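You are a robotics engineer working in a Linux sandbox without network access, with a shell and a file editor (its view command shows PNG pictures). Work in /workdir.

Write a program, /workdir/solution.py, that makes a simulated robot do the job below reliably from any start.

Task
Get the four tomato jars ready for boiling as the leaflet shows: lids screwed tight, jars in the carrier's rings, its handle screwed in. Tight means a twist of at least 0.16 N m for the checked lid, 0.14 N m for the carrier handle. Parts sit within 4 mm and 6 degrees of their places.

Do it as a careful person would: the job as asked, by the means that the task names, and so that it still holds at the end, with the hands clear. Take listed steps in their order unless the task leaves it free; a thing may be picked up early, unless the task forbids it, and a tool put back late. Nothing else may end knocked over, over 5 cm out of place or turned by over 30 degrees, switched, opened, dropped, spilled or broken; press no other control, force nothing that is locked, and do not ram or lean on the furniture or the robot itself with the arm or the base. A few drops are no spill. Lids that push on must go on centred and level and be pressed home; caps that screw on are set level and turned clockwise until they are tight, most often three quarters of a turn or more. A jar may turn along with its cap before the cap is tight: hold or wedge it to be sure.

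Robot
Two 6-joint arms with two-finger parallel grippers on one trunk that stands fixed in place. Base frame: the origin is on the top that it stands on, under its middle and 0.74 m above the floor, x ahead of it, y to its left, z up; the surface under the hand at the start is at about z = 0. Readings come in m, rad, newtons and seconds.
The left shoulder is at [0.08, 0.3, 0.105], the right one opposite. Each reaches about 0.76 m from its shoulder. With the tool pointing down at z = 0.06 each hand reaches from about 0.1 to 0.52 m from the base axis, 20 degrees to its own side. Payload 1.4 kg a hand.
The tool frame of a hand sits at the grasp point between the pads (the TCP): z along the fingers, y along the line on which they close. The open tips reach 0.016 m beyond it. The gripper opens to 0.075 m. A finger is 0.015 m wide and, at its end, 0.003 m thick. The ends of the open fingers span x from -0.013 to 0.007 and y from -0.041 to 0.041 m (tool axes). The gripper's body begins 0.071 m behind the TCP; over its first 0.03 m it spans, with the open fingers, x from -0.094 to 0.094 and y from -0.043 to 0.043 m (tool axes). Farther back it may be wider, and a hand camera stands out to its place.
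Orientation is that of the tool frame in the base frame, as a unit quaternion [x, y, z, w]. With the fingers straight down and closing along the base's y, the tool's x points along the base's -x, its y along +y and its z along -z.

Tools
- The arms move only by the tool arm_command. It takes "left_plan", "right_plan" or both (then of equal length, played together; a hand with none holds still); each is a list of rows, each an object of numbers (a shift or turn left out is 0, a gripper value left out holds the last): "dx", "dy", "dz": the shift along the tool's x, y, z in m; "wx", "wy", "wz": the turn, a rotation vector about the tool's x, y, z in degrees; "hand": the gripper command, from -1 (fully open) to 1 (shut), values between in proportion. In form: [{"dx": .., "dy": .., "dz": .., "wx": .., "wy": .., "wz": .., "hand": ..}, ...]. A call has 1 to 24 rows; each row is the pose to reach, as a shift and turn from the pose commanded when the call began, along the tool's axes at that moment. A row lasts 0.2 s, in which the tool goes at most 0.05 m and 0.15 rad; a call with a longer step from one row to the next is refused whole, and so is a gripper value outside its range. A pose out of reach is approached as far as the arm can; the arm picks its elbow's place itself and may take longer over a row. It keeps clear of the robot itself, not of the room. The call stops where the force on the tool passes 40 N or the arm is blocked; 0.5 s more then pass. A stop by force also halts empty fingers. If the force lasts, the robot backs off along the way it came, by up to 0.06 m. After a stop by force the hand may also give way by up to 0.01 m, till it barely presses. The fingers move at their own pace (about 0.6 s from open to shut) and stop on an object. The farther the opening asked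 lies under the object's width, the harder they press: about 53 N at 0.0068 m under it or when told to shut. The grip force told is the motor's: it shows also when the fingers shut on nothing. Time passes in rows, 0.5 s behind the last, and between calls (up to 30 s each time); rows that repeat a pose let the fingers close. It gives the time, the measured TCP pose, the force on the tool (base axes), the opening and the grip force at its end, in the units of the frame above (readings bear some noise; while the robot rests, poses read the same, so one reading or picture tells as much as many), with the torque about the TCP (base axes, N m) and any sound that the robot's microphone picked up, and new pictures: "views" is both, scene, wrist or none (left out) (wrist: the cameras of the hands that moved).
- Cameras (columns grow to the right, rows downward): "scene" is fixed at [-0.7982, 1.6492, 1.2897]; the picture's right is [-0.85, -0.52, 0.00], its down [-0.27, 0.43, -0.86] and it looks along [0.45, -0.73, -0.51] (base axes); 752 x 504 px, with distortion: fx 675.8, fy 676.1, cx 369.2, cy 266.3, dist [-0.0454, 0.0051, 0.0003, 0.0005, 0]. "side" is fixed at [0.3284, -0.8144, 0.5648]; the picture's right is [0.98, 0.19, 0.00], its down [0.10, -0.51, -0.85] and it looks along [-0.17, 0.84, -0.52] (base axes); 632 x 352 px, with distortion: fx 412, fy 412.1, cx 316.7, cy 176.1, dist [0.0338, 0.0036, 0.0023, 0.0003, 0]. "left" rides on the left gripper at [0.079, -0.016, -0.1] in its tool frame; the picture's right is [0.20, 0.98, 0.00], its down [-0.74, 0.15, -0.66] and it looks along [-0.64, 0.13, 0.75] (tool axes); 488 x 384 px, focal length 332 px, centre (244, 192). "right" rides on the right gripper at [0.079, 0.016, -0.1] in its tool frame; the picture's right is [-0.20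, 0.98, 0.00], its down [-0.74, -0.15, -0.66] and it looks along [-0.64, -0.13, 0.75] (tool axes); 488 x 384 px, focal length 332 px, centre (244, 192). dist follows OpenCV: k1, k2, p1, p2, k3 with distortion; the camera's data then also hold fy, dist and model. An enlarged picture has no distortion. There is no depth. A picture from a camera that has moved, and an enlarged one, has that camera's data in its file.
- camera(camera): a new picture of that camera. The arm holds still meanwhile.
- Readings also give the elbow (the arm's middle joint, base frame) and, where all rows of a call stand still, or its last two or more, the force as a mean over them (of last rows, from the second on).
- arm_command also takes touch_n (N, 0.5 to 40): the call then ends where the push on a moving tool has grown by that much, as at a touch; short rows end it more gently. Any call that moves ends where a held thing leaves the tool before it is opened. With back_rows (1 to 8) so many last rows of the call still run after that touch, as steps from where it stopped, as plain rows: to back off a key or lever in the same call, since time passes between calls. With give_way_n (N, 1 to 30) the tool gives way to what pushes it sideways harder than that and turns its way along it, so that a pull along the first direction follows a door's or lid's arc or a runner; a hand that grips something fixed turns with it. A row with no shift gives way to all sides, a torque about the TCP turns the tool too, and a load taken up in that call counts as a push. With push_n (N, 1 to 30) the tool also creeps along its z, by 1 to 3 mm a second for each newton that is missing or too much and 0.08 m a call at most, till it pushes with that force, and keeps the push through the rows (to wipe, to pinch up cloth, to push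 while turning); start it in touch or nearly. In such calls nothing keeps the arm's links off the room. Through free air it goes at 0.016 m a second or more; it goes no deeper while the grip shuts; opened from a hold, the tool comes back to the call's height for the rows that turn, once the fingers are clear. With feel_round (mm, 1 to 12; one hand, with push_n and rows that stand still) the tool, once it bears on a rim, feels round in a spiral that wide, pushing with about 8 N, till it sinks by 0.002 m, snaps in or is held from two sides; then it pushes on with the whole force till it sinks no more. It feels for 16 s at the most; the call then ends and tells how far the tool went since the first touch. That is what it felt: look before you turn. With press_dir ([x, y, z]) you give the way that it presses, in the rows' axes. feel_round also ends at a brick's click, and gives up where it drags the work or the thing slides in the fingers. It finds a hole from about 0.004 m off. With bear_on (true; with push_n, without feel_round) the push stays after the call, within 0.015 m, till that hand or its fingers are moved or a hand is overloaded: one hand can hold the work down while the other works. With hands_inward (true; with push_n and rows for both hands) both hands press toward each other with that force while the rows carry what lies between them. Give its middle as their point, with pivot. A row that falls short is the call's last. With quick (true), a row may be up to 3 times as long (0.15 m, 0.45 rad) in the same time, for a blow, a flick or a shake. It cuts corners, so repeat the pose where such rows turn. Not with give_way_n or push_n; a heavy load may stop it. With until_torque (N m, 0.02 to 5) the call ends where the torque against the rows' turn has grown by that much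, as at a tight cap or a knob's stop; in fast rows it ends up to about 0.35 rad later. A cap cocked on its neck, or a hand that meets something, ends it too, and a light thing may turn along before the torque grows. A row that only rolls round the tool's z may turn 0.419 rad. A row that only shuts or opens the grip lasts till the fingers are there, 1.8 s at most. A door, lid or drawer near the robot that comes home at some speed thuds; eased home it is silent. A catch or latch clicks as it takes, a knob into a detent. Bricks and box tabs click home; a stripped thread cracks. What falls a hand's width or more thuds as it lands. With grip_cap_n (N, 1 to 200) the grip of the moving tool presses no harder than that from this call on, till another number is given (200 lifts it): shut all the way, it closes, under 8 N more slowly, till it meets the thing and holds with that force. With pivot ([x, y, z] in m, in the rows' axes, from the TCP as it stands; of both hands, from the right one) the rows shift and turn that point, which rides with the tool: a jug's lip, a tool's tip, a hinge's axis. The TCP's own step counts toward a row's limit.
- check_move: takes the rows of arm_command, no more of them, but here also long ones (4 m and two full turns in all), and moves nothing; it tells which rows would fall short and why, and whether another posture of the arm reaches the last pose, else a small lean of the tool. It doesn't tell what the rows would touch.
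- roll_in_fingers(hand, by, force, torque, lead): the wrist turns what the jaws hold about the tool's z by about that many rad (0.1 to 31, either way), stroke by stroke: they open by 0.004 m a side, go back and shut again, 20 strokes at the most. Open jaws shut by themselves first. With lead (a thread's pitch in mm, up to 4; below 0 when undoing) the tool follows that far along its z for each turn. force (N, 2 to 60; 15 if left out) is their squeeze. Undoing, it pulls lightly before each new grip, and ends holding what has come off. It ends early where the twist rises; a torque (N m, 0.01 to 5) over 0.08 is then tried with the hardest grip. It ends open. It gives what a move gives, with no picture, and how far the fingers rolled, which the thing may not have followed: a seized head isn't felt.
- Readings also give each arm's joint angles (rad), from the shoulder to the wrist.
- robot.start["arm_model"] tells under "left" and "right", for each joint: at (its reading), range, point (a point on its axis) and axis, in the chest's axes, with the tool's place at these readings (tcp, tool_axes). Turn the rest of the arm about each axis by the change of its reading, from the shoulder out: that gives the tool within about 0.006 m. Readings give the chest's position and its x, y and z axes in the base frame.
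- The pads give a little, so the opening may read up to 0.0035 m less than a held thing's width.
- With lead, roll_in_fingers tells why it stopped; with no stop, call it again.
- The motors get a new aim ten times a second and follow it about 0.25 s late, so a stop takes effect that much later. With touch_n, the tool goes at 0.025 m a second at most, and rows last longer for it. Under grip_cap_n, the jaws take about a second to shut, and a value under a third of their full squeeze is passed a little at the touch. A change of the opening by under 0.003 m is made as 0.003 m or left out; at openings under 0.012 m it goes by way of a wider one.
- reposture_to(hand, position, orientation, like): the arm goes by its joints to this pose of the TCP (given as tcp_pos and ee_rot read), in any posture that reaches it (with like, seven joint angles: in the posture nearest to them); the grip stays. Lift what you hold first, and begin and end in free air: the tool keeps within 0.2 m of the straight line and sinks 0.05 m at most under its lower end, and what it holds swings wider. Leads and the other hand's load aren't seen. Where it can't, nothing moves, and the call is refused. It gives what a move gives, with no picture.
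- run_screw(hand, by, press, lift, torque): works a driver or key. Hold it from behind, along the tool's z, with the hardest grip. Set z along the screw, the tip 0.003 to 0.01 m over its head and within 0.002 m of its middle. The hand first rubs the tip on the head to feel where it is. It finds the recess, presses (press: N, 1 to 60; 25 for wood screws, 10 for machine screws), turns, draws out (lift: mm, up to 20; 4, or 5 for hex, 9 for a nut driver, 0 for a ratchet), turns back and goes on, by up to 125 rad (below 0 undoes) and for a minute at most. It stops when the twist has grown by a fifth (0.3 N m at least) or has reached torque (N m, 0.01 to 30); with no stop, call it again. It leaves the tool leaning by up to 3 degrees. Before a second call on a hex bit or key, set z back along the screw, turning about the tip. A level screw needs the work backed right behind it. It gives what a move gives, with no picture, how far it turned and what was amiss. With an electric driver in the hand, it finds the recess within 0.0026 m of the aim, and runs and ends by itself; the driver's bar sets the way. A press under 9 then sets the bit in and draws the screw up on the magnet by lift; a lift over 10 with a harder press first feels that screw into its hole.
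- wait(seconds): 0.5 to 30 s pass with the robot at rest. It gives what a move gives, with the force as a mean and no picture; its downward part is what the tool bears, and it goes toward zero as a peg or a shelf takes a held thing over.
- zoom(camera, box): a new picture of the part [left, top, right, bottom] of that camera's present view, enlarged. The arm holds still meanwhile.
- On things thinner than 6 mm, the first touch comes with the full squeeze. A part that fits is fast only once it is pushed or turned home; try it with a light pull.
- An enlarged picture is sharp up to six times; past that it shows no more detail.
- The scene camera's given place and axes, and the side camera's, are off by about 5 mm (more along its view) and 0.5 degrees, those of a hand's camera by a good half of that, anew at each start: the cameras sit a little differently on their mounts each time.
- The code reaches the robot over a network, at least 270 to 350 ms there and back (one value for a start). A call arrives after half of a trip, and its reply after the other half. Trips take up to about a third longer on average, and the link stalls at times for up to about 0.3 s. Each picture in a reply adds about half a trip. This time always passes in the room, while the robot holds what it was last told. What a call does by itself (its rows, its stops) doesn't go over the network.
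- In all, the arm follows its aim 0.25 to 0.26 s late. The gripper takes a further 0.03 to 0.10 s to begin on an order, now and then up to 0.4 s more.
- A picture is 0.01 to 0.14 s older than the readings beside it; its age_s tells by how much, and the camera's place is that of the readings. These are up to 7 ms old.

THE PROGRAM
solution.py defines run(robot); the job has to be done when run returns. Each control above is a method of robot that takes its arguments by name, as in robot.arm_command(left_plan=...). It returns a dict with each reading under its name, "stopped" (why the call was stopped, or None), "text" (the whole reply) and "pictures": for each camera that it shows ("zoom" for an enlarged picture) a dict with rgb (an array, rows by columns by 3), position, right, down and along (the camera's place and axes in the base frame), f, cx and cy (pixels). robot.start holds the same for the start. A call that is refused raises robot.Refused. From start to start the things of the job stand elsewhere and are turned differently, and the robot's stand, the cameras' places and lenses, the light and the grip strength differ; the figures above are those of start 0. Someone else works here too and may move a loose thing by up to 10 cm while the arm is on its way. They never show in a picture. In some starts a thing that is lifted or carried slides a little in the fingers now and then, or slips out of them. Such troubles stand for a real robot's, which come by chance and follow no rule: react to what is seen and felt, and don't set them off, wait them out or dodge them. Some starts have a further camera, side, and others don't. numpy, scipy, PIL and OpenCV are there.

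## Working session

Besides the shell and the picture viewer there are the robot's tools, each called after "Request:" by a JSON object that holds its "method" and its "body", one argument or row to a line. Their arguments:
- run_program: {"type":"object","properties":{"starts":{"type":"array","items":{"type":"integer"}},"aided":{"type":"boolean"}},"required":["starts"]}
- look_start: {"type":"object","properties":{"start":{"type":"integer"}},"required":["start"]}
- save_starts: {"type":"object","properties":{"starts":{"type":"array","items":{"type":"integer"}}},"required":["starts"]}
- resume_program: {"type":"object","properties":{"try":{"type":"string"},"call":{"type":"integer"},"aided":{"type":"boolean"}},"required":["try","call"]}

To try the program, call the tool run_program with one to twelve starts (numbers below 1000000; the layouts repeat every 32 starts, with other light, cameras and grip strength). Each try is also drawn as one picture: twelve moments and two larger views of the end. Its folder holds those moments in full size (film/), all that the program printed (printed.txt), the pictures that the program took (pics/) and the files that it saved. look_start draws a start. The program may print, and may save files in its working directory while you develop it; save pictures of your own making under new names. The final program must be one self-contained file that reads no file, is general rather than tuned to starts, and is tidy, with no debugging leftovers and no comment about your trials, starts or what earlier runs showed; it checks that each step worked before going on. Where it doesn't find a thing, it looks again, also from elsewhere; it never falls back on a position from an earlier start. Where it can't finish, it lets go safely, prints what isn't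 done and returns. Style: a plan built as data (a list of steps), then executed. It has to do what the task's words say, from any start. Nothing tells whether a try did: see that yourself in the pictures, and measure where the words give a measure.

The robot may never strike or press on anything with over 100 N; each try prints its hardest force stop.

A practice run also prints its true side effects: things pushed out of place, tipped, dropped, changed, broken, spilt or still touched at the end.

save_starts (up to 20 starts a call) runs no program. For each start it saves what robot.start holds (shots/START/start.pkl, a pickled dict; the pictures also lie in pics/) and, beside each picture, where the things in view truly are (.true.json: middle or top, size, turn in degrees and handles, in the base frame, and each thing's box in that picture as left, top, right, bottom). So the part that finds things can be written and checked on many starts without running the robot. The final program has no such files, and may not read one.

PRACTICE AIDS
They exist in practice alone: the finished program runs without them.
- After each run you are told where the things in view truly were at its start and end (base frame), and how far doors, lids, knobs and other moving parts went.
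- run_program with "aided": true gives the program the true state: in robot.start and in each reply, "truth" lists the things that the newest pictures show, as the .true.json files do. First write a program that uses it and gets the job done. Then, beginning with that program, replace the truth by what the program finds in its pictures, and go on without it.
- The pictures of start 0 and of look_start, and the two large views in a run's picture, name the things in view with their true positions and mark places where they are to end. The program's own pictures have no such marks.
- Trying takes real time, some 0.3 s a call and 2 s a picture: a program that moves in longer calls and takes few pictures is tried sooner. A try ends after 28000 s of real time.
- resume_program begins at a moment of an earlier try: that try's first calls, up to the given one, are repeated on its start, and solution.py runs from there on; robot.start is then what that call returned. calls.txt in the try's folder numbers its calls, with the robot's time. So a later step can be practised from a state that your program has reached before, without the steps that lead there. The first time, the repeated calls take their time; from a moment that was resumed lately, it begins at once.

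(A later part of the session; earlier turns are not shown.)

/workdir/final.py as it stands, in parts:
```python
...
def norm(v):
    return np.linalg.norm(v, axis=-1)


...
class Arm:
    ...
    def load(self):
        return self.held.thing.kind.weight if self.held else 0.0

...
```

```bash
cd /workdir/dev && grep -h "LAD\|stroke" ../runs/034_start{20,31}/notes.txt | cut -c1-260; python3 - <<'EOF'
import pickle,numpy as np
for s in (20,31):
    L=pickle.load(open(f'/workdir/runs/034_start{s}/log.pkl','rb'));o=[]
    for l in open(f'/workdir/runs/034_start{s}/notes.txt'):
        w=l.split()
        if len(w)>4 and w[3]=='stroke':
            n=int(w[1][1:]);p=np.array(L[n][('left' if w[4][0]=='l' else 'right')+'_tcp_pos'])
            a,j=[min([x for x in L[n]['truth'] if x['name'].endswith(k)],key=lambda x:np.linalg.norm(p-x['centre'])) for k in('lid','jar')];o.append('%d(j%d t%d z%d)'%((j['yaw']-a['yaw'])%360,j['yaw'],j['tilt'],j['centre'][2]*1e3))
    print(*o)
EOF
```

```text
1150.0 c481 v137 strokes right -8 107
1166.4 c488 v137 stroke r[ 279.4 -132.3   95.7] F[ 0.4 -7.4 19.9] M0.05 w52.5 g44 106 None
1180.7 c494 v137 stroke r[ 279.2 -134.2   96.4] F[-0.2 -6.4 19.6] M0.05 w52.5 g50 106 None
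1193.3 c500 v137 stroke r[ 279.9 -134.8   99.1] F[-2.3 -3.1  0.4] M0.03 w52.5 g40 46 stopped in row 9 (right hand): the torque grew by the amount
1204.4 c505 v137 stroke r[ 279.7 -135.6   99.3] F[ 1.1 -1.8  3.9] M0.03 w52.4 g49 16 stopped in row 9 (right hand): the torque grew by the amount
1239.6 c519 v139 strokes left 52 34
1259.4 c529 v139 stroke l[ 280.6 -126.8   91.6] F[ 2.7 -1.2  3. ] M-0.06 w52.7 g45 15 stopped in row 10 (left hand): the torque grew by the amount
1259.4 c529 v139 LAD 0.3 stopped in row 10 (left hand): the torque grew by the amount asked; the commanded pose is now the measured one r[ 279.9 -145.5   65.4] F[ 2.4  0.  -0.2] M-0.02 w54.7 g44
1266.6 c534 v139 stroke l[ 278.4 -124.2   92.5] F[ 2.2 -4.   1.9] M-0.04 w52.4 g44 1 stopped in row 3 (left hand): the torque grew by the amount 
1266.6 c534 v139 LAD 0.3 stopped in row 3 (left hand): the torque grew by the amount asked; the commanded pose is now the measured one r[ 281.5 -146.4   65.7] F[-0.4 -1.2  0.6] M0.01 w54.7 g44
1277.2 c542 v139 stroke l[ 278.5 -123.5   92.1] F[ 2.6 -1.5  2.6] M-0.06 w51.9 g48 1 stopped in row 3 (left hand): the torque grew by the amount 
1277.2 c542 v139 LAD 0.3 stopped in row 3 (left hand): the torque grew by the amount asked; the commanded pose is now the measured one r[ 281.9 -146.4   65.8] F[-1.1  0.2 -0.4] M0.00 w54.7 g44
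1284.9 c547 v139 stroke l[ 280.4 -125.6   93.3] F[ 2.5 -0.4  3.6] M-0.03 w52.4 g42 4 stopped in row 4 (left hand): the torque grew by the amount 
1284.9 c547 v139 LAD 0.45 stopped in row 4 (left hand): the torque grew by the amount asked; the commanded pose is now the measured one r[ 282.5 -146.6   66. ] F[-0.7 -0.3 -0.5] M-0.03 w54.7 g45
1293.1 c553 v139 stroke l[ 281.1 -124.9   92.6] F[ 1.9 -0.9  1.9] M-0.15 w52.4 g40 2 stopped in row 3 (left hand): the torque grew by the amount 
1293.1 c553 v139 LAD 0.45 stopped in row 3 (left hand): the torque grew by the amount asked; the commanded pose is now the measured one r[ 282.9 -146.6   66.3] F[ 0.2 -0.9  0.4] M-0.04 w54.7 g45
1301.9 c559 v139 stroke l[ 282.1 -123.7   93.1] F[-0.2  1.9  1.8] M0.01 w51.9 g49 2 stopped in row 3 (left hand): the torque grew by the amount 
1301.9 c559 v139 LAD 0.6 stopped in row 3 (left hand): the torque grew by the amount asked; the commanded pose is now the measured one r[ 283.5 -146.6   66.4] F[-0.1  0.   0.3] M0.00 w54.7 g44
1308.9 c564 v139 stroke l[ 283.  -124.    92.1] F[2.  0.1 1.7] M0.00 w51.9 g41 2 stopped in row 4 (left hand): the torque grew by the amount 
1308.9 c564 v139 LAD 0.8 stopped in row 4 (left hand): the torque grew by the amount asked; the commanded pose is now the measured one r[ 284.4 -146.7   67.1] F[-0.4 -0.7 -0.8] M-0.04 w54.7 g44
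1319.0 c570 v139 stroke l[ 284.5 -123.8   91.6] F[1.8 0.5 3.7] M0.02 w51.7 g49 4 stopped in row 6 (left hand): the torque grew by the amount 
1319.0 c570 v139 LAD 1.1 stopped in row 6 (left hand): the torque grew by the amount asked; the commanded pose is now the measured one r[ 285.  -147.    67.5] F[-0.2  0.7 -1. ] M0.01 w54.7 g45
1332.2 c576 v139 stroke l[ 290.8 -116.    88.6] F[ 4.1  9.4 10.8] M0.24 w45.1 g6 31 None
1332.2 c576 v139 LAD 1.5  r[ 285.3 -147.1   67.5] F[-0.8 -0.4  0.5] M-0.03 w54.7 g44
1346.5 c582 v139 stroke l[ 289.8 -116.6   88.7] F[ 5.6  9.3 11.4] M0.26 w45.1 g11 31 None
1346.5 c582 v139 LAD 2.2  r[ 284.  -147.4   68.1] F[-0.7 -2.5  0.4] M0.01 w54.9 g45
    tight = screw(cell, lid, strokes, 2 * np.pi, 8, LID_TORQUE, helper)
1454.1 c601 v188 strokes left 22 124
1477.7 c613 v188 stroke l[417.9  67.4  92. ] F[-2.9  3.9 19. ] M0.08 w52.7 g47 123 None
1493.9 c619 v188 stroke l[417.8  66.8  92.7] F[-2.5  4.1 19.8] M0.09 w52.6 g46 122 None
1507.3 c625 v188 stroke l[410.9  66.4  94.9] F[-6.6  2.3 19.9] M0.27 w52.2 g45 39 None
1535.0 c637 v190 strokes right 38 22
1556.9 c647 v190 stroke r[413.7  54.8  95.6] F[-5.1 -2.6  0.2] M-0.16 w52.2 g42 17 stopped in row 12 (right hand): the torque grew by the amoun
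1556.9 c647 v190 LAD 0.3 stopped in row 12 (right hand): the torque grew by the amount asked; the commanded pose is now the measured one l[415.9  75.8  70.5] F[ 0.6 -0.1  0. ] M0.02 w54.5 g43
1565.6 c653 v190 stroke r[414.2  55.2  95.4] F[-9.1 -5.5 -0.3] M-0.02 w52.4 g42 1 stopped in row 3 (right hand): the torque grew by the amount
1565.6 c653 v190 LAD 0.3 stopped in row 3 (right hand): the torque grew by the amount asked; the commanded pose is now the measured one l[416.3  76.6  70.6] F[ 0.6 -0.5 -0.2] M-0.02 w54.5 g43
1572.8 c658 v190 stroke r[414.6  54.3  94.7] F[-9.  -5.3  0.1] M-0.08 w52.4 g41 1 stopped in row 3 (right hand): the torque grew by the amount
1572.8 c658 v190 LAD 0.3 stopped in row 3 (right hand): the torque grew by the amount asked; the commanded pose is now the measured one l[415.6  76.8  70.5] F[0.6 0.6 0.3] M-0.05 w54.5 g43
1582.2 c665 v190 stroke r[413.8  53.5  95.6] F[-7.  -4.3  0.5] M-0.04 w52.2 g51 1 stopped in row 3 (right hand): the torque grew by the amount
1582.2 c665 v190 LAD 0.45 stopped in row 3 (right hand): the torque grew by the amount asked; the commanded pose is now the measured one l[415.7  77.   70.7] F[-0.5  0.6  0.5] M0.00 w54.5 g43
1589.4 c670 v190 stroke r[413.   54.9  95.4] F[-6.8 -3.4  0.1] M-0.09 w52.5 g42 1 stopped in row 3 (right hand): the torque grew by the amount
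1589.4 c670 v190 LAD 0.45 stopped in row 3 (right hand): the torque grew by the amount asked; the commanded pose is now the measured one l[414.8  76.9  70.9] F[ 0.2  0.4 -0.1] M-0.06 w54.5 g42
1596.7 c675 v190 stroke r[412.5  54.6  95.3] F[3.7 1.5 3.4] M-0.03 w52.4 g50 1 stopped in row 3 (right hand): the torque grew by the amount
1596.7 c675 v190 LAD 0.6 stopped in row 3 (right hand): the torque grew by the amount asked; the commanded pose is now the measured one l[414.5  77.1  71. ] F[-0.1  0.4  0.1] M-0.03 w54.5 g42
1607.7 c683 v190 stroke r[411.1  54.5  96.7] F[-8.2 -4.2  0.1] M-0.09 w52.2 g50 2 stopped in row 4 (right hand): the torque grew by the amount
1607.7 c683 v190 LAD 0.8 stopped in row 4 (right hand): the torque grew by the amount asked; the commanded pose is now the measured one l[413.7  77.4  71.4] F[-0.3  0.4  0.5] M-0.01 w54.5 g43
1619.1 c689 v190 stroke r[406.7  49.8  91.9] F[ 1.3 -5.7 10.5] M0.88 w49.9 g50 19 None
1619.1 c689 v190 LAD 1.1  l[412.3  78.1  71.9] F[-1.1  0.6  0.5] M-0.03 w54.5 g42
1631.0 c696 v190 stroke r[404.9  40.4  89.7] F[-3.8 -3.3 -0.7] M-0.05 w42.5 g0 22 stopped in row 12 (right hand): the held thing left the tool
1631.0 c696 v190 LAD 1.5 stopped in row 12 (right hand): the held thing left the tool; the commanded pose is now the measured one l[412.3  78.5  72.2] F[-0.4  1.2  0. ] M-0.06 w54.3 g43
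1642.5 c702 v190 stroke r[405.4  41.5  89.6] F[-4.5 -3.6 -1.4] M-0.03 w43.8 g1 21 stopped in row 12 (right hand): the held thing left the tool
1642.5 c702 v190 LAD 2.2 stopped in row 12 (right hand): the held thing left the tool; the commanded pose is now the measured one l[414.   79.3  72.1] F[-1.1  0.2  0.1] M-0.03 w54.3 g43
    tight = screw(cell, lid, strokes, 2 * np.pi, 8, LID_TORQUE, helper)
267(j89 t0 z50) 13(j89 t0 z50) 59(j89 t0 z50) 59(j74 t0 z50) 72(j74 t0 z50) 72(j74 t1 z50) 72(j73 t1 z51) 71(j72 t2 z51) 71(j72 t3 z51) 72(j71 t5 z52) 71(j70 t6 z52) 71(j69 t7 z53) 71(j69 t8 z53) 71(j69 t8 z53)
250(j-44 t0 z50) 11(j-45 t0 z50) 21(j-74 t0 z50) 36(j-77 t0 z50) 37(j-77 t1 z50) 37(j-77 t1 z50) 36(j-78 t2 z51) 37(j-78 t2 z51) 37(j-78 t3 z51) 37(j-80 t5 z52) 37(j-81 t6 z52) 37(j-80 t5 z52) 37(j-80 t5 z52)
```

```bash
cd /workdir && wc -l src/*.py && cat src/c_arm.py
```

```text
   189 src/a_geom.py
   152 src/b_space.py
   237 src/c_arm.py
   160 src/d_calib.py
   203 src/e_see.py
   224 src/f_find.py
   253 src/g_cell.py
   214 src/h_plan.py
   301 src/i_skill.py
   322 src/j_main.py
  2255 total
from b_space import *  # DEV
# ---------------------------------------------------------------------------
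# An arm with its camera. Poses are true ones; the arm's errors are taken out here.
# ---------------------------------------------------------------------------

# Joint offsets (6), joint give for each N m (6), camera mount (6), shift and turn of the work space (6).
ERROR_MEAN = np.r_[np.zeros(6), rad([0, 0.06, 0.13, 0.45, 1.0, 0.8]), np.zeros(12)]
ERROR_SPREAD = np.r_[rad([0.5, 0.5, 0.5, 4, 2, 2.5]), rad([1e-3, 0.04, 0.07, 0.2, 0.3, 0.3]),
                     0.003, 0.003, 0.003, rad([0.3, 0.3, 0.3]), 0.02, 0.007, 0.004, rad([0.4, 1.0, 0.4])]
HOME = np.array([0, 0.433, 1.27, 1.44, 1.566, 0])
FELL_SHORT = "out of reach"


class Trouble(Exception):
    """A step did not work out."""


class NoWay(Trouble):
    """An arm can't get to where it is wanted."""


def camera_pose(picture):
    axes = np.column_stack([picture["right"], picture["down"], picture["along"]])
    return pose(picture["position"], Rotation.from_matrix(axes).as_matrix())


class View:
    """A picture from a hand's camera."""

    def __init__(self, arm, picture):
        self.arm, self.load, self.width = arm, arm.load, arm.width
        self.rgb, self.f = picture["rgb"], picture["f"]
        self.centre = np.array([picture["cx"], picture["cy"]]) - 0.5
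        self.free = self.open_area().astype(np.uint8) * 255
        self.q = inverse(arm.hand, camera_pose(picture) @ inv(arm.given_mount))[0]
        self.refresh()

    def refresh(self):
        self.tool = self.arm.true_pose(self.q, self.load)
        self.T = self.tool @ self.arm.mount

    def project(self, points, T=None):
        T = self.T if T is None else T
        p = (points - T[:3, 3]) @ T[:3, :3]
        return p[..., :2] / np.maximum(p[..., 2:], 1e-3) * self.f + self.centre

    def rays(self, pixels):
        p = (np.asarray(pixels, float) - self.centre) / self.f
        return unit(np.concatenate([p, np.ones(p.shape[:-1] + (1,))], -1) @ self.T[:3, :3].T)

    def on_level(self, pixels, height):
        rays = self.rays(pixels)
        return self.T[:3, 3] + rays * (height - self.T[2, 3]) / np.minimum(rays[..., 2:], -1e-3)

    def open_area(self):
        """The pixels that the hand itself leaves free."""
        hidden = np.zeros(self.rgb.shape[:2], np.uint8)
        n = len(FINGER)
        for part in np.split(hand_spheres(self.arm.hand, self.width)[:2 * n + 12], [n, 2 * n]):
            hull = np.vstack([part[:, :3] + (part[:, 3:] + 0.001) * d for d in np.r_[np.eye(3), -np.eye(3)]])
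            hull = hull[apply(inv(self.arm.mount), hull)[:, 2] > 0.01]
            pixels = self.project(hull, self.arm.mount).astype(np.int32)
            cv2.fillConvexPoly(hidden, cv2.convexHull(pixels), 1)
        return hidden == 0

    def hide(self, spheres):
        """Mark the pixels that these spheres (rows of x, y, z, radius) cover."""
        for *centre, radius in spheres:
            way = np.array(centre) - self.T[:3, 3]
            if angle(way, self.T[:3, 2]) + np.arcsin(min(radius / norm(way), 1)) < 1.45:
                rim = apply(frame(centre, way), radius * CIRCLE[::4] / np.sqrt(1 - (radius / norm(way)) ** 2))
                cv2.fillConvexPoly(self.free, self.project(rim).astype(np.int32), 0)


class Arm:
    def __init__(self, robot, hand):
        self.robot, self.hand = robot, hand
        self.errors = ERROR_MEAN.copy()
        self.held, self.white = None, np.ones(3)
        self.take_readings(robot.start)
        self.aim = self.read
        self.trim = np.zeros(6)
        self.lens = robot.start["pictures"][hand]
        self.given_mount = inv(self.read) @ camera_pose(self.lens)

    def take_readings(self, reply):
        def get(name):
            return np.array(reply[f"{self.hand}_{name}"])
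        self.read = pose(get("tcp_pos"), Rotation.from_quat(get("ee_rot")).as_matrix())
        self.force, self.torque = get("force"), get("torque")
        self.width, self.grip_force = float(get("width")), float(get("grip_force"))

    def joint_error(self, q, load, errors):
        J, tcp = jacobian(self.hand, q)
        drift = np.concatenate([errors[18:21] + np.cross(errors[21:], tcp - [0.4, 0.3 * SIDE[self.hand], 0.13]),
                                np.broadcast_to(errors[21:], tcp.shape)], -1)
        Jt = np.swapaxes(J, -1, -2)
        dq = (Jt @ np.linalg.solve(J @ Jt + 1e-5 * np.eye(6), drift[..., None]))[..., 0]
        dq = dq * 0.15 / np.maximum(np.abs(dq).max(-1, keepdims=True), 0.15)
        return errors[:6] + errors[6:12] * gravity_torque(self.hand, q, load) + dq

    def true_pose(self, q, load, errors=None):
        return forward(self.hand, q + self.joint_error(q, load, self.errors if errors is None else errors))

    @property
    def load(self):
        return self.held.thing.kind.weight if self.held else 0.0

    @property
    def mount(self):
        return self.given_mount @ twist(self.errors[12:18])

    @property
    def T(self):
        return self.true_pose(inverse(self.hand, self.read)[0], self.load)

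    @property
    def q(self):
        return inverse(self.hand, self.T)[0]

    def read_joints(self, q, rounds=5):
        """What the joints read when they truly are at q."""
        read = q
        for _ in range(rounds):
            read = q - self.joint_error(read, self.load, self.errors)
        return read

    def reach(self, T):
        """True joint angles for tool poses, and how far they and their readings stay from a limit."""
        q, slack = inverse(self.hand, T)
        near = slack > 0
        if near.any():
            read = self.read_joints(q[near], 2)
            slack[near] = np.minimum(slack[near], np.minimum(read - Q_MIN, Q_MAX - read).min(-1))
        return q, slack

    def send(self, aims, grip=None, **options):
        """Play rows to the given motor aims; returns why they were stopped, or None."""
        for first in range(0, len(aims), 24):
            part = aims[first:first + 24]
            steps = untwist(inv(self.aim) @ part) * np.r_[np.ones(3), np.full(3, np.degrees(1))]
            rows = [dict(zip(("dx", "dy", "dz", "wx", "wy", "wz"), map(float, step))) for step in steps]
            if grip is not None:
                rows[0]["hand"] = float(np.clip(grip, -1, 1))
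            try:
                self.reply = self.robot.arm_command(**{self.hand + "_plan": rows}, **options)
            except self.robot.Refused as refusal:
                raise Trouble(f"a move was refused: {refusal}")
            self.take_readings(self.reply)
            stopped = self.reply["stopped"] or (FELL_SHORT if FELL_SHORT in self.reply["text"] else None)
            self.aim = part[-1]
            if stopped or "push_n" in options:
                self.aim, self.trim = self.read, np.zeros(6)
            if self.held and self.width < self.held.grip.width - 0.006:
                name, self.held = self.held.thing.kind.name, None
                raise Trouble(f"the {name} slipped out of the fingers")
            if stopped:
                return stopped
        return None

    def play(self, poses, **options):
        """Go through true poses, one a row."""
        aims = forward(self.hand, np.clip(self.read_joints(inverse(self.hand, poses)[0]) + self.trim, Q_MIN, Q_MAX))
        return self.send(np.concatenate([between(self.aim, aims[0], 0.048, 0.145), aims[1:]]), **options)

    def glide(self, T, step=0.02, **options):
        return self.play(between(self.T, T, step), **options)

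    def follow(self, way, step=0.04, grip=None):
        """Go along the corners of a way in joint space, starting and ending gently; tells whether it got there."""
        q = np.vstack([np.linspace(a, b, 40) for a, b in zip(way, way[1:])])
        moves = untwist(inv(forward(self.hand, q[:-1])) @ forward(self.hand, q[1:]))
        rows = np.maximum.reduce([norm(moves[:, :3]) / step, norm(moves[:, 3:]) / 0.135,
                                  np.abs(np.diff(q, axis=0)).max(1) / 0.2])
        along = np.r_[0, np.cumsum(rows)]
        marks = np.r_[np.linspace(0.5, along[-1] - 0.4, int(np.ceil(along[-1])) + 1) if along[-1] > 1 else [], along[-1]]
        poses = forward(self.hand, np.column_stack([np.interp(marks, along, column) for column in q.T]))
        self.trim = np.zeros(6)
        stopped = self.play(poses, grip=grip)
        if stopped and stopped != FELL_SHORT:
            raise Trouble(f"the {self.hand} arm was stopped on its way: {stopped}")
        self.aim = self.aim @ twist(0.4 * untwist(inv(self.aim) @ self.read))
        return np.abs(self.q - way[-1]).max() < 0.15

    def settle(self, T, within=0.0008, tries=7):
        """Make up for sag and friction until the readings say that the tool is at T, or that it presses on something.

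        Joints that stick and then jump get smaller corrections, and more tolerance, with each try."""
        for k in range(tries):
            off = untwist(inv(self.T) @ T)
            if max(norm(off[:3]), norm(off[3:]) / 12) < within + 0.0005 * max(k - 2, 0) or self.force @ unit((self.T - T)[:3, 3]) > 17:
                return
            self.trim = np.clip(inverse(self.hand, self.aim)[0] - inverse(self.hand, self.read)[0], -0.1, 0.1)
            if self.play((self.T @ twist(off * (1 if k < 2 else 0.6)))[None]) not in (None, FELL_SHORT):
                raise Trouble(f"the {self.hand} arm met something")

    def feel_toward(self, T, step=0.005):
        """Go slowly to T; tells whether something was met. Friction stops the arm too, so it tries again after a stop."""
        touch, left = 12, np.inf
        while self.glide(T, step, touch_n=touch):
            was, left = left, norm((self.T - T)[:3, 3])
            if left > was - 0.003 or "other arm" in self.reply["text"]:
                return True
            touch, step = 16, 0.0025
        return False

    def pressing(self, force):
        return {"push_n": force, "press_dir": [float(v) for v in -self.T[2, :3]]}

    def press(self, force, shifts):
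        """Push down with a force while going through these level shifts, one a row; returns how far the tool sank."""
        height = self.T[2, 3]
        self.send(pose(shifts) @ self.aim, **self.pressing(force))
        return height - self.T[2, 3]

    def lower(self, floor):
        """Sink under a light push; tells whether the tool came to rest above this height."""
        while self.T[2, 3] > floor:
            if self.press(4, np.zeros((14, 3))) < 0.002:
                return True
        return False

    def set_grip(self, width, **options):
        self.send(self.aim[None], grip=1 - 2 * width / OPENING, **options)

    def look(self, at=None, radius=0.0):
        """A picture; enlarged round a point if one is given."""
        if at is not None:
            p = apply(inv(self.T @ self.mount), at)
            full = self.lens
            size = np.array(full["rgb"].shape[1::-1])
            half = size / 2 * max(2 * radius * full["f"] / p[2] / size[1], 1 / 5)
            if p[2] > 0 and half[0] < 0.45 * size[0]:
                mid = np.clip(p[:2] / p[2] * full["f"] + [full["cx"], full["cy"]], half, size - half)
                corners = [int(v) for v in np.r_[mid - half, mid + half]]
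                return View(self, self.robot.zoom(camera=self.hand, box=corners)["pictures"]["zoom"])
        return View(self, self.robot.camera(camera=self.hand)["pictures"][self.hand])
```

```bash
cd /workdir && cat src/i_skill.py
```

```text
from h_plan import *  # DEV
# ---------------------------------------------------------------------------
# Picking up, setting down and screwing
# ---------------------------------------------------------------------------

FAST, SLOW = 0.1, 0.035  # rad a row, along a thread and at its end


def best_hold(cell, arm, thing, places, grip, rise=LIFT):
    """The best of these places for a grip, and the tool's pose there."""
    T, cost = holds(cell, arm, thing, places, grip, rise)
    if np.isinf(cost.min()):
        raise Trouble(f"the {arm.hand} arm has no room for the {thing.kind.name}")
    return places[cost.argmin()], T[cost.argmin()]


def same_hold(T, place, grip):
    """The tool's pose for a grip on a part at this place that is turned most like T."""
    options = place @ turn(2, rad(np.arange(0, 360, 0.25))) @ grip.T
    return options[norm((options - T)[:, :3, :3].reshape(-1, 9)).argmin()]


def room_above(cell, arm, T, rise):
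    """A pose above T for the loaded hand: by rise at least, and above the jars if the arm can."""
    poses = lifted(T, np.arange(rise, max(rise, 0.17 - T[2, 3]) + 0.005, 0.01)[:, None])
    space = Space(arm, cell.shapes(arm), arm.width, arm.held.grip.carrying(arm.held.thing.kind))
    return poses[max(np.cumprod(space.rate(poses, 0.06)[1] > 0.004).sum() - 1, 0)]


def stand_before(cell, arm, grip, T, alone=True):
    if alone:
        cell.park(cell.other(arm))
    with cell.risking(T):
        cell.go(arm, inverse(arm.hand, backed(T, grip.back))[0], grip.opening)


def close_fingers(arm, grip, name):
    arm.set_grip(grip.width - 0.01)
    trace("closed", arm)  # DEV
    if not -0.005 < arm.width - grip.width < 0.002:
        arm.set_grip(grip.opening)
        raise Trouble(f"the fingers did not close on the {name} as they should")


def take_hold(cell, arm, grip, T, name):
    """Move the open hand along its fingers to T, and close it there."""
    with cell.risking(T):
        arm.settle(backed(T, grip.back), 0.002, 4)
        if not arm.feel_toward(T):
            arm.settle(T)
        trace("at grip", arm, T)  # DEV
        if norm((arm.T - T)[:3, 3]) > 0.005:
            raise Trouble(f"the fingers met something on their way to the {name}")
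        close_fingers(arm, grip, name)


def open_fingers(arm, grip, push=0):
    """Open, and take back a push at the same time."""
    arm.send(raised(arm.aim, 0.0002 * push)[None], grip=1 - 2 * grip.opening / OPENING)
    arm.aim = arm.read


def pick_up(cell, arm, thing, grip):
    """Take a part; tells False, with nothing touched, when a last look does not show it where it was."""
    T = best_hold(cell, arm, thing, thing.T[None], grip)[1]
    stand_before(cell, arm, grip, T)
    view = cell.view(arm, thing.at, thing.kind.half + 0.03)
    if thing.in_sight(view) > 0.5:
        shown = follow_up(thing, thing.views + [view])
        trace("last look", thing, shown)  # DEV
        if not shown and (thing.missed_at is None or norm(thing.at - thing.missed_at) > 0.005):
            thing.missed_at = thing.at
            return False
        T = same_hold(T, thing.T, grip)
    take_hold(cell, arm, grip, T, thing.kind.name)
    arm.held = Held(thing, grip.as_it_lies(inv(arm.T) @ thing.T))
    if arm.glide(room_above(cell, arm, arm.T, LIFT), 0.015) not in (None, FELL_SHORT):
        raise Trouble(f"the {thing.kind.name} did not come up")
    return True


def look_in_hand(cell, arm, base=None):
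    """Measure anew how the held part sits in the fingers, and where the part below it is, as far as they show."""
    thing, grip = arm.held.thing, arm.held.grip
    view = cell.view(arm)
    thing.T = view.tool @ inv(grip.T)
    tilt = 0.12 if thing.kind is LID else 0.01
    shown = thing.kind is not HANDLE and thing.in_sight(view) > 0.4 and follow_up(thing, [view], [0.004, 0.004, tilt, tilt], 0.01)
    if shown:
        arm.held.grip = grip.as_it_lies(inv(view.tool) @ thing.T)
    trace("in hand", thing, shown, untwist(grip.T @ inv(arm.held.grip.T)) * [1e3, 1e3, 1e3, 57, 57, 57])  # DEV
    if base is not None:
        view.hide(thing.spheres())
        if base.in_sight(view) > 0.35:
            shown = follow_up(base, [view], [0.003, 0.0005, 0.002, 0.002])
            trace("base", base, shown)  # DEV


def bring_over(cell, arm, places, rise=LIFT, base=None):
    """Bring the held part high over the best of these places, which go with the base; returns the tool's goal."""
    thing = arm.held.thing
    for _ in range(3):
        grip, was = arm.held.grip, base and base.at
        place, T = best_hold(cell, arm, thing, places, grip, rise)
        cell.go(arm, inverse(arm.hand, room_above(cell, arm, T, rise))[0])
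        look_in_hand(cell, arm, base)
        if base is not None:
            places = place = pose((base.at - was) * [1, 1, 0]) @ place[None]
        if angle(grip.T[2, :3], arm.held.grip.T[2, :3]) < 0.06:
            break
    T = same_hold(T, place.reshape(4, 4), arm.held.grip)
    arm.settle(raised(T, arm.T[2, 3] - T[2, 3]), 0.002, 2)
    return T


def hover(arm, T, height):
    if arm.glide(raised(T, height), 0.012):
        raise Trouble(f"the {arm.held.thing.kind.name} was stopped on its way down")
    arm.settle(raised(T, height), 0.0006)
    trace("hover", arm, raised(T, height))  # DEV


def let_go(arm):
    thing, grip = arm.held.thing, arm.held.grip
    thing.T, thing.views, arm.held = arm.T @ inv(grip.T), [], None
    open_fingers(arm, grip)
    arm.glide(backed(thing.T @ grip.T, grip.back), 0.015)
    return thing


def put_down(cell, arm, places):
    """Put the held part on the best of these free places."""
    T = bring_over(cell, arm, places)
    with cell.risking(T):
        hover(arm, T, 0.014)
        met = arm.lower(T[2, 3] - 0.018)
        trace("down", arm, T, met, arm.held.thing)  # DEV
        if not met or arm.T[2, 3] - T[2, 3] > 0.012:
            raise Trouble(f"the {arm.held.thing.kind.name} did not come to rest where it should")
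    let_go(arm)


def spiral(reach):
    """Level shifts that wind out this far and come back."""
    k = np.arange(1, 24)
    return CIRCLE[8 * k % len(CIRCLE)] * (reach * np.minimum(k / 20, (23 - k) / 3))[:, None]


def put_home(cell, arm, T, rim):
    """Lower the held part into its seat, where the tool is at T; rim is how much higher it stands when it has missed."""
    with cell.risking(T):
        hover(arm, T, rim + 0.006)
        if not arm.lower(T[2, 3] - 0.012):
            raise Trouble(f"the {arm.held.thing.kind.name} met nothing to rest on")
        trace("down", arm, T, arm.held.thing)  # DEV
        for reach in (0.005, 0.008, 0.012):
            if arm.T[2, 3] - T[2, 3] > 0.3 * rim:
                sunk = arm.press(4, spiral(reach))
                trace("felt", arm, T, arm.held.thing)  # DEV
                if sunk > 0.003:
                    arm.lower(T[2, 3] - 0.012)
                    trace("sunk", arm, T, arm.held.thing)  # DEV
                    break
        if arm.T[2, 3] - T[2, 3] > 0.01:
            raise Trouble(f"the {arm.held.thing.kind.name} did not go into its place")


def watch_stud(cell, holder, T):
    """Bring the free arm to where it sees the stud while the holder goes down to T; returns its view and the stud's top."""
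    arm, near = cell.other(holder), apply(cell.carrier, STUD_TOP * Z)
    low = [robot_shape(holder.hand, inverse(holder.hand, raised(T, by))[0], holder.width) for by in (0, 0.05, 0.1)]
    tried = np.zeros((0, 1, 3))
    for _ in range(3):
        q = cell.vantage(arm, near, near, (0.27, 0.31, 0.35, 0.4), (0.28, 0.35, 0.43), cell.shapes(arm) + low + holder.held.thing.shapes(),
                         cell.obstacles([holder.held.thing]) + low, lambda ways: 4 * ramp(angle(ways, tried), 0.3, 0.1).sum(0))[1]
        if q is None:
            break
        cell.go(arm, q, OPENING)
        view = cell.view(arm, near + 0.01 * Z, 0.035)
        stud, score = match_edges(view, STUD_END, near, 0.008)
        trace("stud", (stud, stud - near, view.T[:3, 3] - near), round(float(score), 2))  # DEV
        if score > 0.35:
            return view, stud
        tried = np.r_[tried, [[view.T[:3, 3] - near]]]
    raise Trouble("did not get to see the stud")


def set_on_stud(cell, arm, T):
    """Lower the held handle to T under the other arm's eye. Where its socket lands on top of the stud, aim better."""
    watcher, knob = cell.other(arm), apply(T @ inv(arm.held.grip.T), arm.held.grip.height * Z)
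    empty, stud = watch_stud(cell, arm, T)

    def socket_at(*heights):
        """For each height of its end over the stud's top, how far the socket is seen beside the stud, and how clearly."""
        view = cell.view(watcher, apply(cell.carrier, (STUD_TOP + 0.01) * Z), 0.035)
        found = [match_edges(view, SOCKET_END, stud + height * Z, 0.018, empty) for height in heights]
        trace("socket", *[w for socket, score in found for w in ((socket - stud) * 1e3, round(float(score), 2))])  # DEV
        if max(score for _, score in found) < 0.1:
            raise Trouble("lost sight of the handle's socket")
        return [((socket - stud) * [1, 1, 0], score) for socket, score in found]

    def landing():
        """How far beside the stud the socket has landed, and whether it looks sunk onto it."""
        (off, on_top), (sunk_off, sunk) = socket_at(0, THREAD_TOP - STUD_TOP)
        return off, sunk > on_top and norm(sunk_off) < 0.003

    def swung(T, off):
        """The handle can only swing about its knob in the fingers, so that is how it is steered."""
        return pose(knob) @ twist(np.r_[0, 0, 0, np.cross(Z, off) / (knob[2] - THREAD_TOP)]) @ pose(-knob) @ T

    def sink(height):
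        """Press lightly down from this height over T, as far as the handle goes."""
        while True:
            arm.play(raised(T, height - np.array([[0.002], [0.006]])))
            was, height = height, arm.T[2, 3] - T[2, 3]
            trace("rub", 0, np.zeros(2), np.zeros(2), (arm.T - T)[:3, 3] * 1e3, arm.held.thing)  # DEV
            if height > was - 0.0008 or height < -0.01:
                return height

    if arm.feel_toward(raised(T, 0.018), 0.012):
        raise Trouble("the handle met something on its way down")
    hover(arm, T, 0.016)
    T, top, creep = swung(T, socket_at(0.008)[0][0]), 0.008, np.zeros(3)
    for k in range(20):
        arm.play(raised(T, top + np.array([[0.012], [0.01], [0.006], [0.003]])))
        height = sink(top + 0.002)
        off, sunk = landing()
        top = max(height, top)
        if not sunk and norm(off) < 0.003:
            arm.play(pose(0.002 * np.r_[CIRCLE[::8], CIRCLE[::8], [0 * Z]] + (height - 0.005) * Z) @ T)
            was, height = height, sink(height)
            sunk = height < was - 0.002 and landing()[1]
        if sunk and height < top - 0.004:
            return cell.park(watcher)
        arm.play(raised(T, top + np.array([[0.004], [0.01]])))
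        creep += 0.3 * (k > 0) * np.clip(off, -0.003, 0.003)
        T = swung(T, 0.7 * off + creep)
    raise Trouble("the handle did not find its stud")


def fetch(cell, thing, goals, rise=LIFT):
    """Take a part in such a grip that it can be brought to a goal, after putting it down as often as that needs.

    A lying jar whose ends can't be seen is first laid in the open."""
    for _ in range(7):
        arm = first_move(cell, thing, goals, rise)[1] if thing.views else cell.nearer_arm(thing.at)
        if not cell.inspect(arm, thing, 3):
            raise Trouble(f"the {thing.kind.name} is no longer where it was")
        known = thing.kind is not JAR or thing.upright or thing.mouth_seen
        aims = goals if known else free_places(cell, thing, False, 40)
        cost, arm, grip, place = first_move(cell, thing, aims, rise, known)
        trace("plan", thing, round(cost, 2), arm.hand, (GRIPS[thing.kind] + CRAMPED_GRIPS[thing.kind]).index(grip), None if place is None else (place[:3, 3], place[:3, 2]))  # DEV
        if np.isinf(cost):
            break
        if pick_up(cell, arm, thing, grip):
            if place is None and known:
                return arm
            put_down(cell, arm, aims if place is None else place[None])
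    raise Trouble(f"found no way to bring the {thing.kind.name} to its place")


def about(point, angles):
    """Turns about the upright axis through a point."""
    return pose(point) @ turn(2, angles) @ pose(-point)


def stroke(arm, grip, length, pace, push, torque):
    """Press the gripped part down and turn it clockwise; returns how far, and whether the torque ended it."""
    arm.press(push, np.zeros((3 + push // 7, 3)))
    start = arm.T
    angles = np.linspace(0, -length, min(int(np.ceil(abs(length) / pace)), 23) + 1)[1:]
    stopped = arm.play(about((start @ inv(grip.T))[:3, 3], angles) @ start, until_torque=torque, **arm.pressing(push))
    turned = start[:3, :3] @ arm.T[:3, :3].T
    trace("stroke", arm, round(float(np.degrees(np.arctan2(turned[1, 0], turned[0, 0])))), stopped and stopped[:60])  # DEV
    return np.arctan2(turned[1, 0], turned[0, 0]), bool(stopped) and "torque" in stopped


def screw(cell, thing, strokes, most, push, torque, helper=None):
    """Screw a part down until two strokes running end on the torque, by `most` rad at most; tells if they did."""
    arm, grip, first, length = strokes
    trace("strokes", arm.hand, round(float(np.degrees(np.arctan2(grip.T[0, 2], -grip.T[2, 2])))), round(float(np.degrees(length))))  # DEV
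    stand_before(cell, arm, grip, first, not helper)
    take_hold(cell, arm, grip, first, thing.kind.name)
    stops = 0
    while True:
        step = SLOW if stops or helper else FAST
        turned, stopped = stroke(arm, grip, min(length, 22 * step, most + 0.1), step, push, torque)
        stops = stopped * (1 + stops * (turned < 0.3))
        thing.turned, most = thing.turned + turned, most - max(turned, 0.2)
        open_fingers(arm, grip, push)
        if helper:
            helper.take_readings(arm.reply)
            if helper.width < 2 * JAR_R - 0.007:
                raise Trouble("the jar slipped out of the fingers that held it still")
        if stops == 2 or most < 0:
            break
        arm.play(about(thing.at, np.linspace(-turned, 0, int(abs(turned) / 0.135) + 2)) @ first)
        arm.settle(first, 0.001)
        close_fingers(arm, grip, thing.kind.name)
    arm.glide(backed(about(thing.at, -turned) @ first, grip.back), 0.015)
    return stops == 2
```

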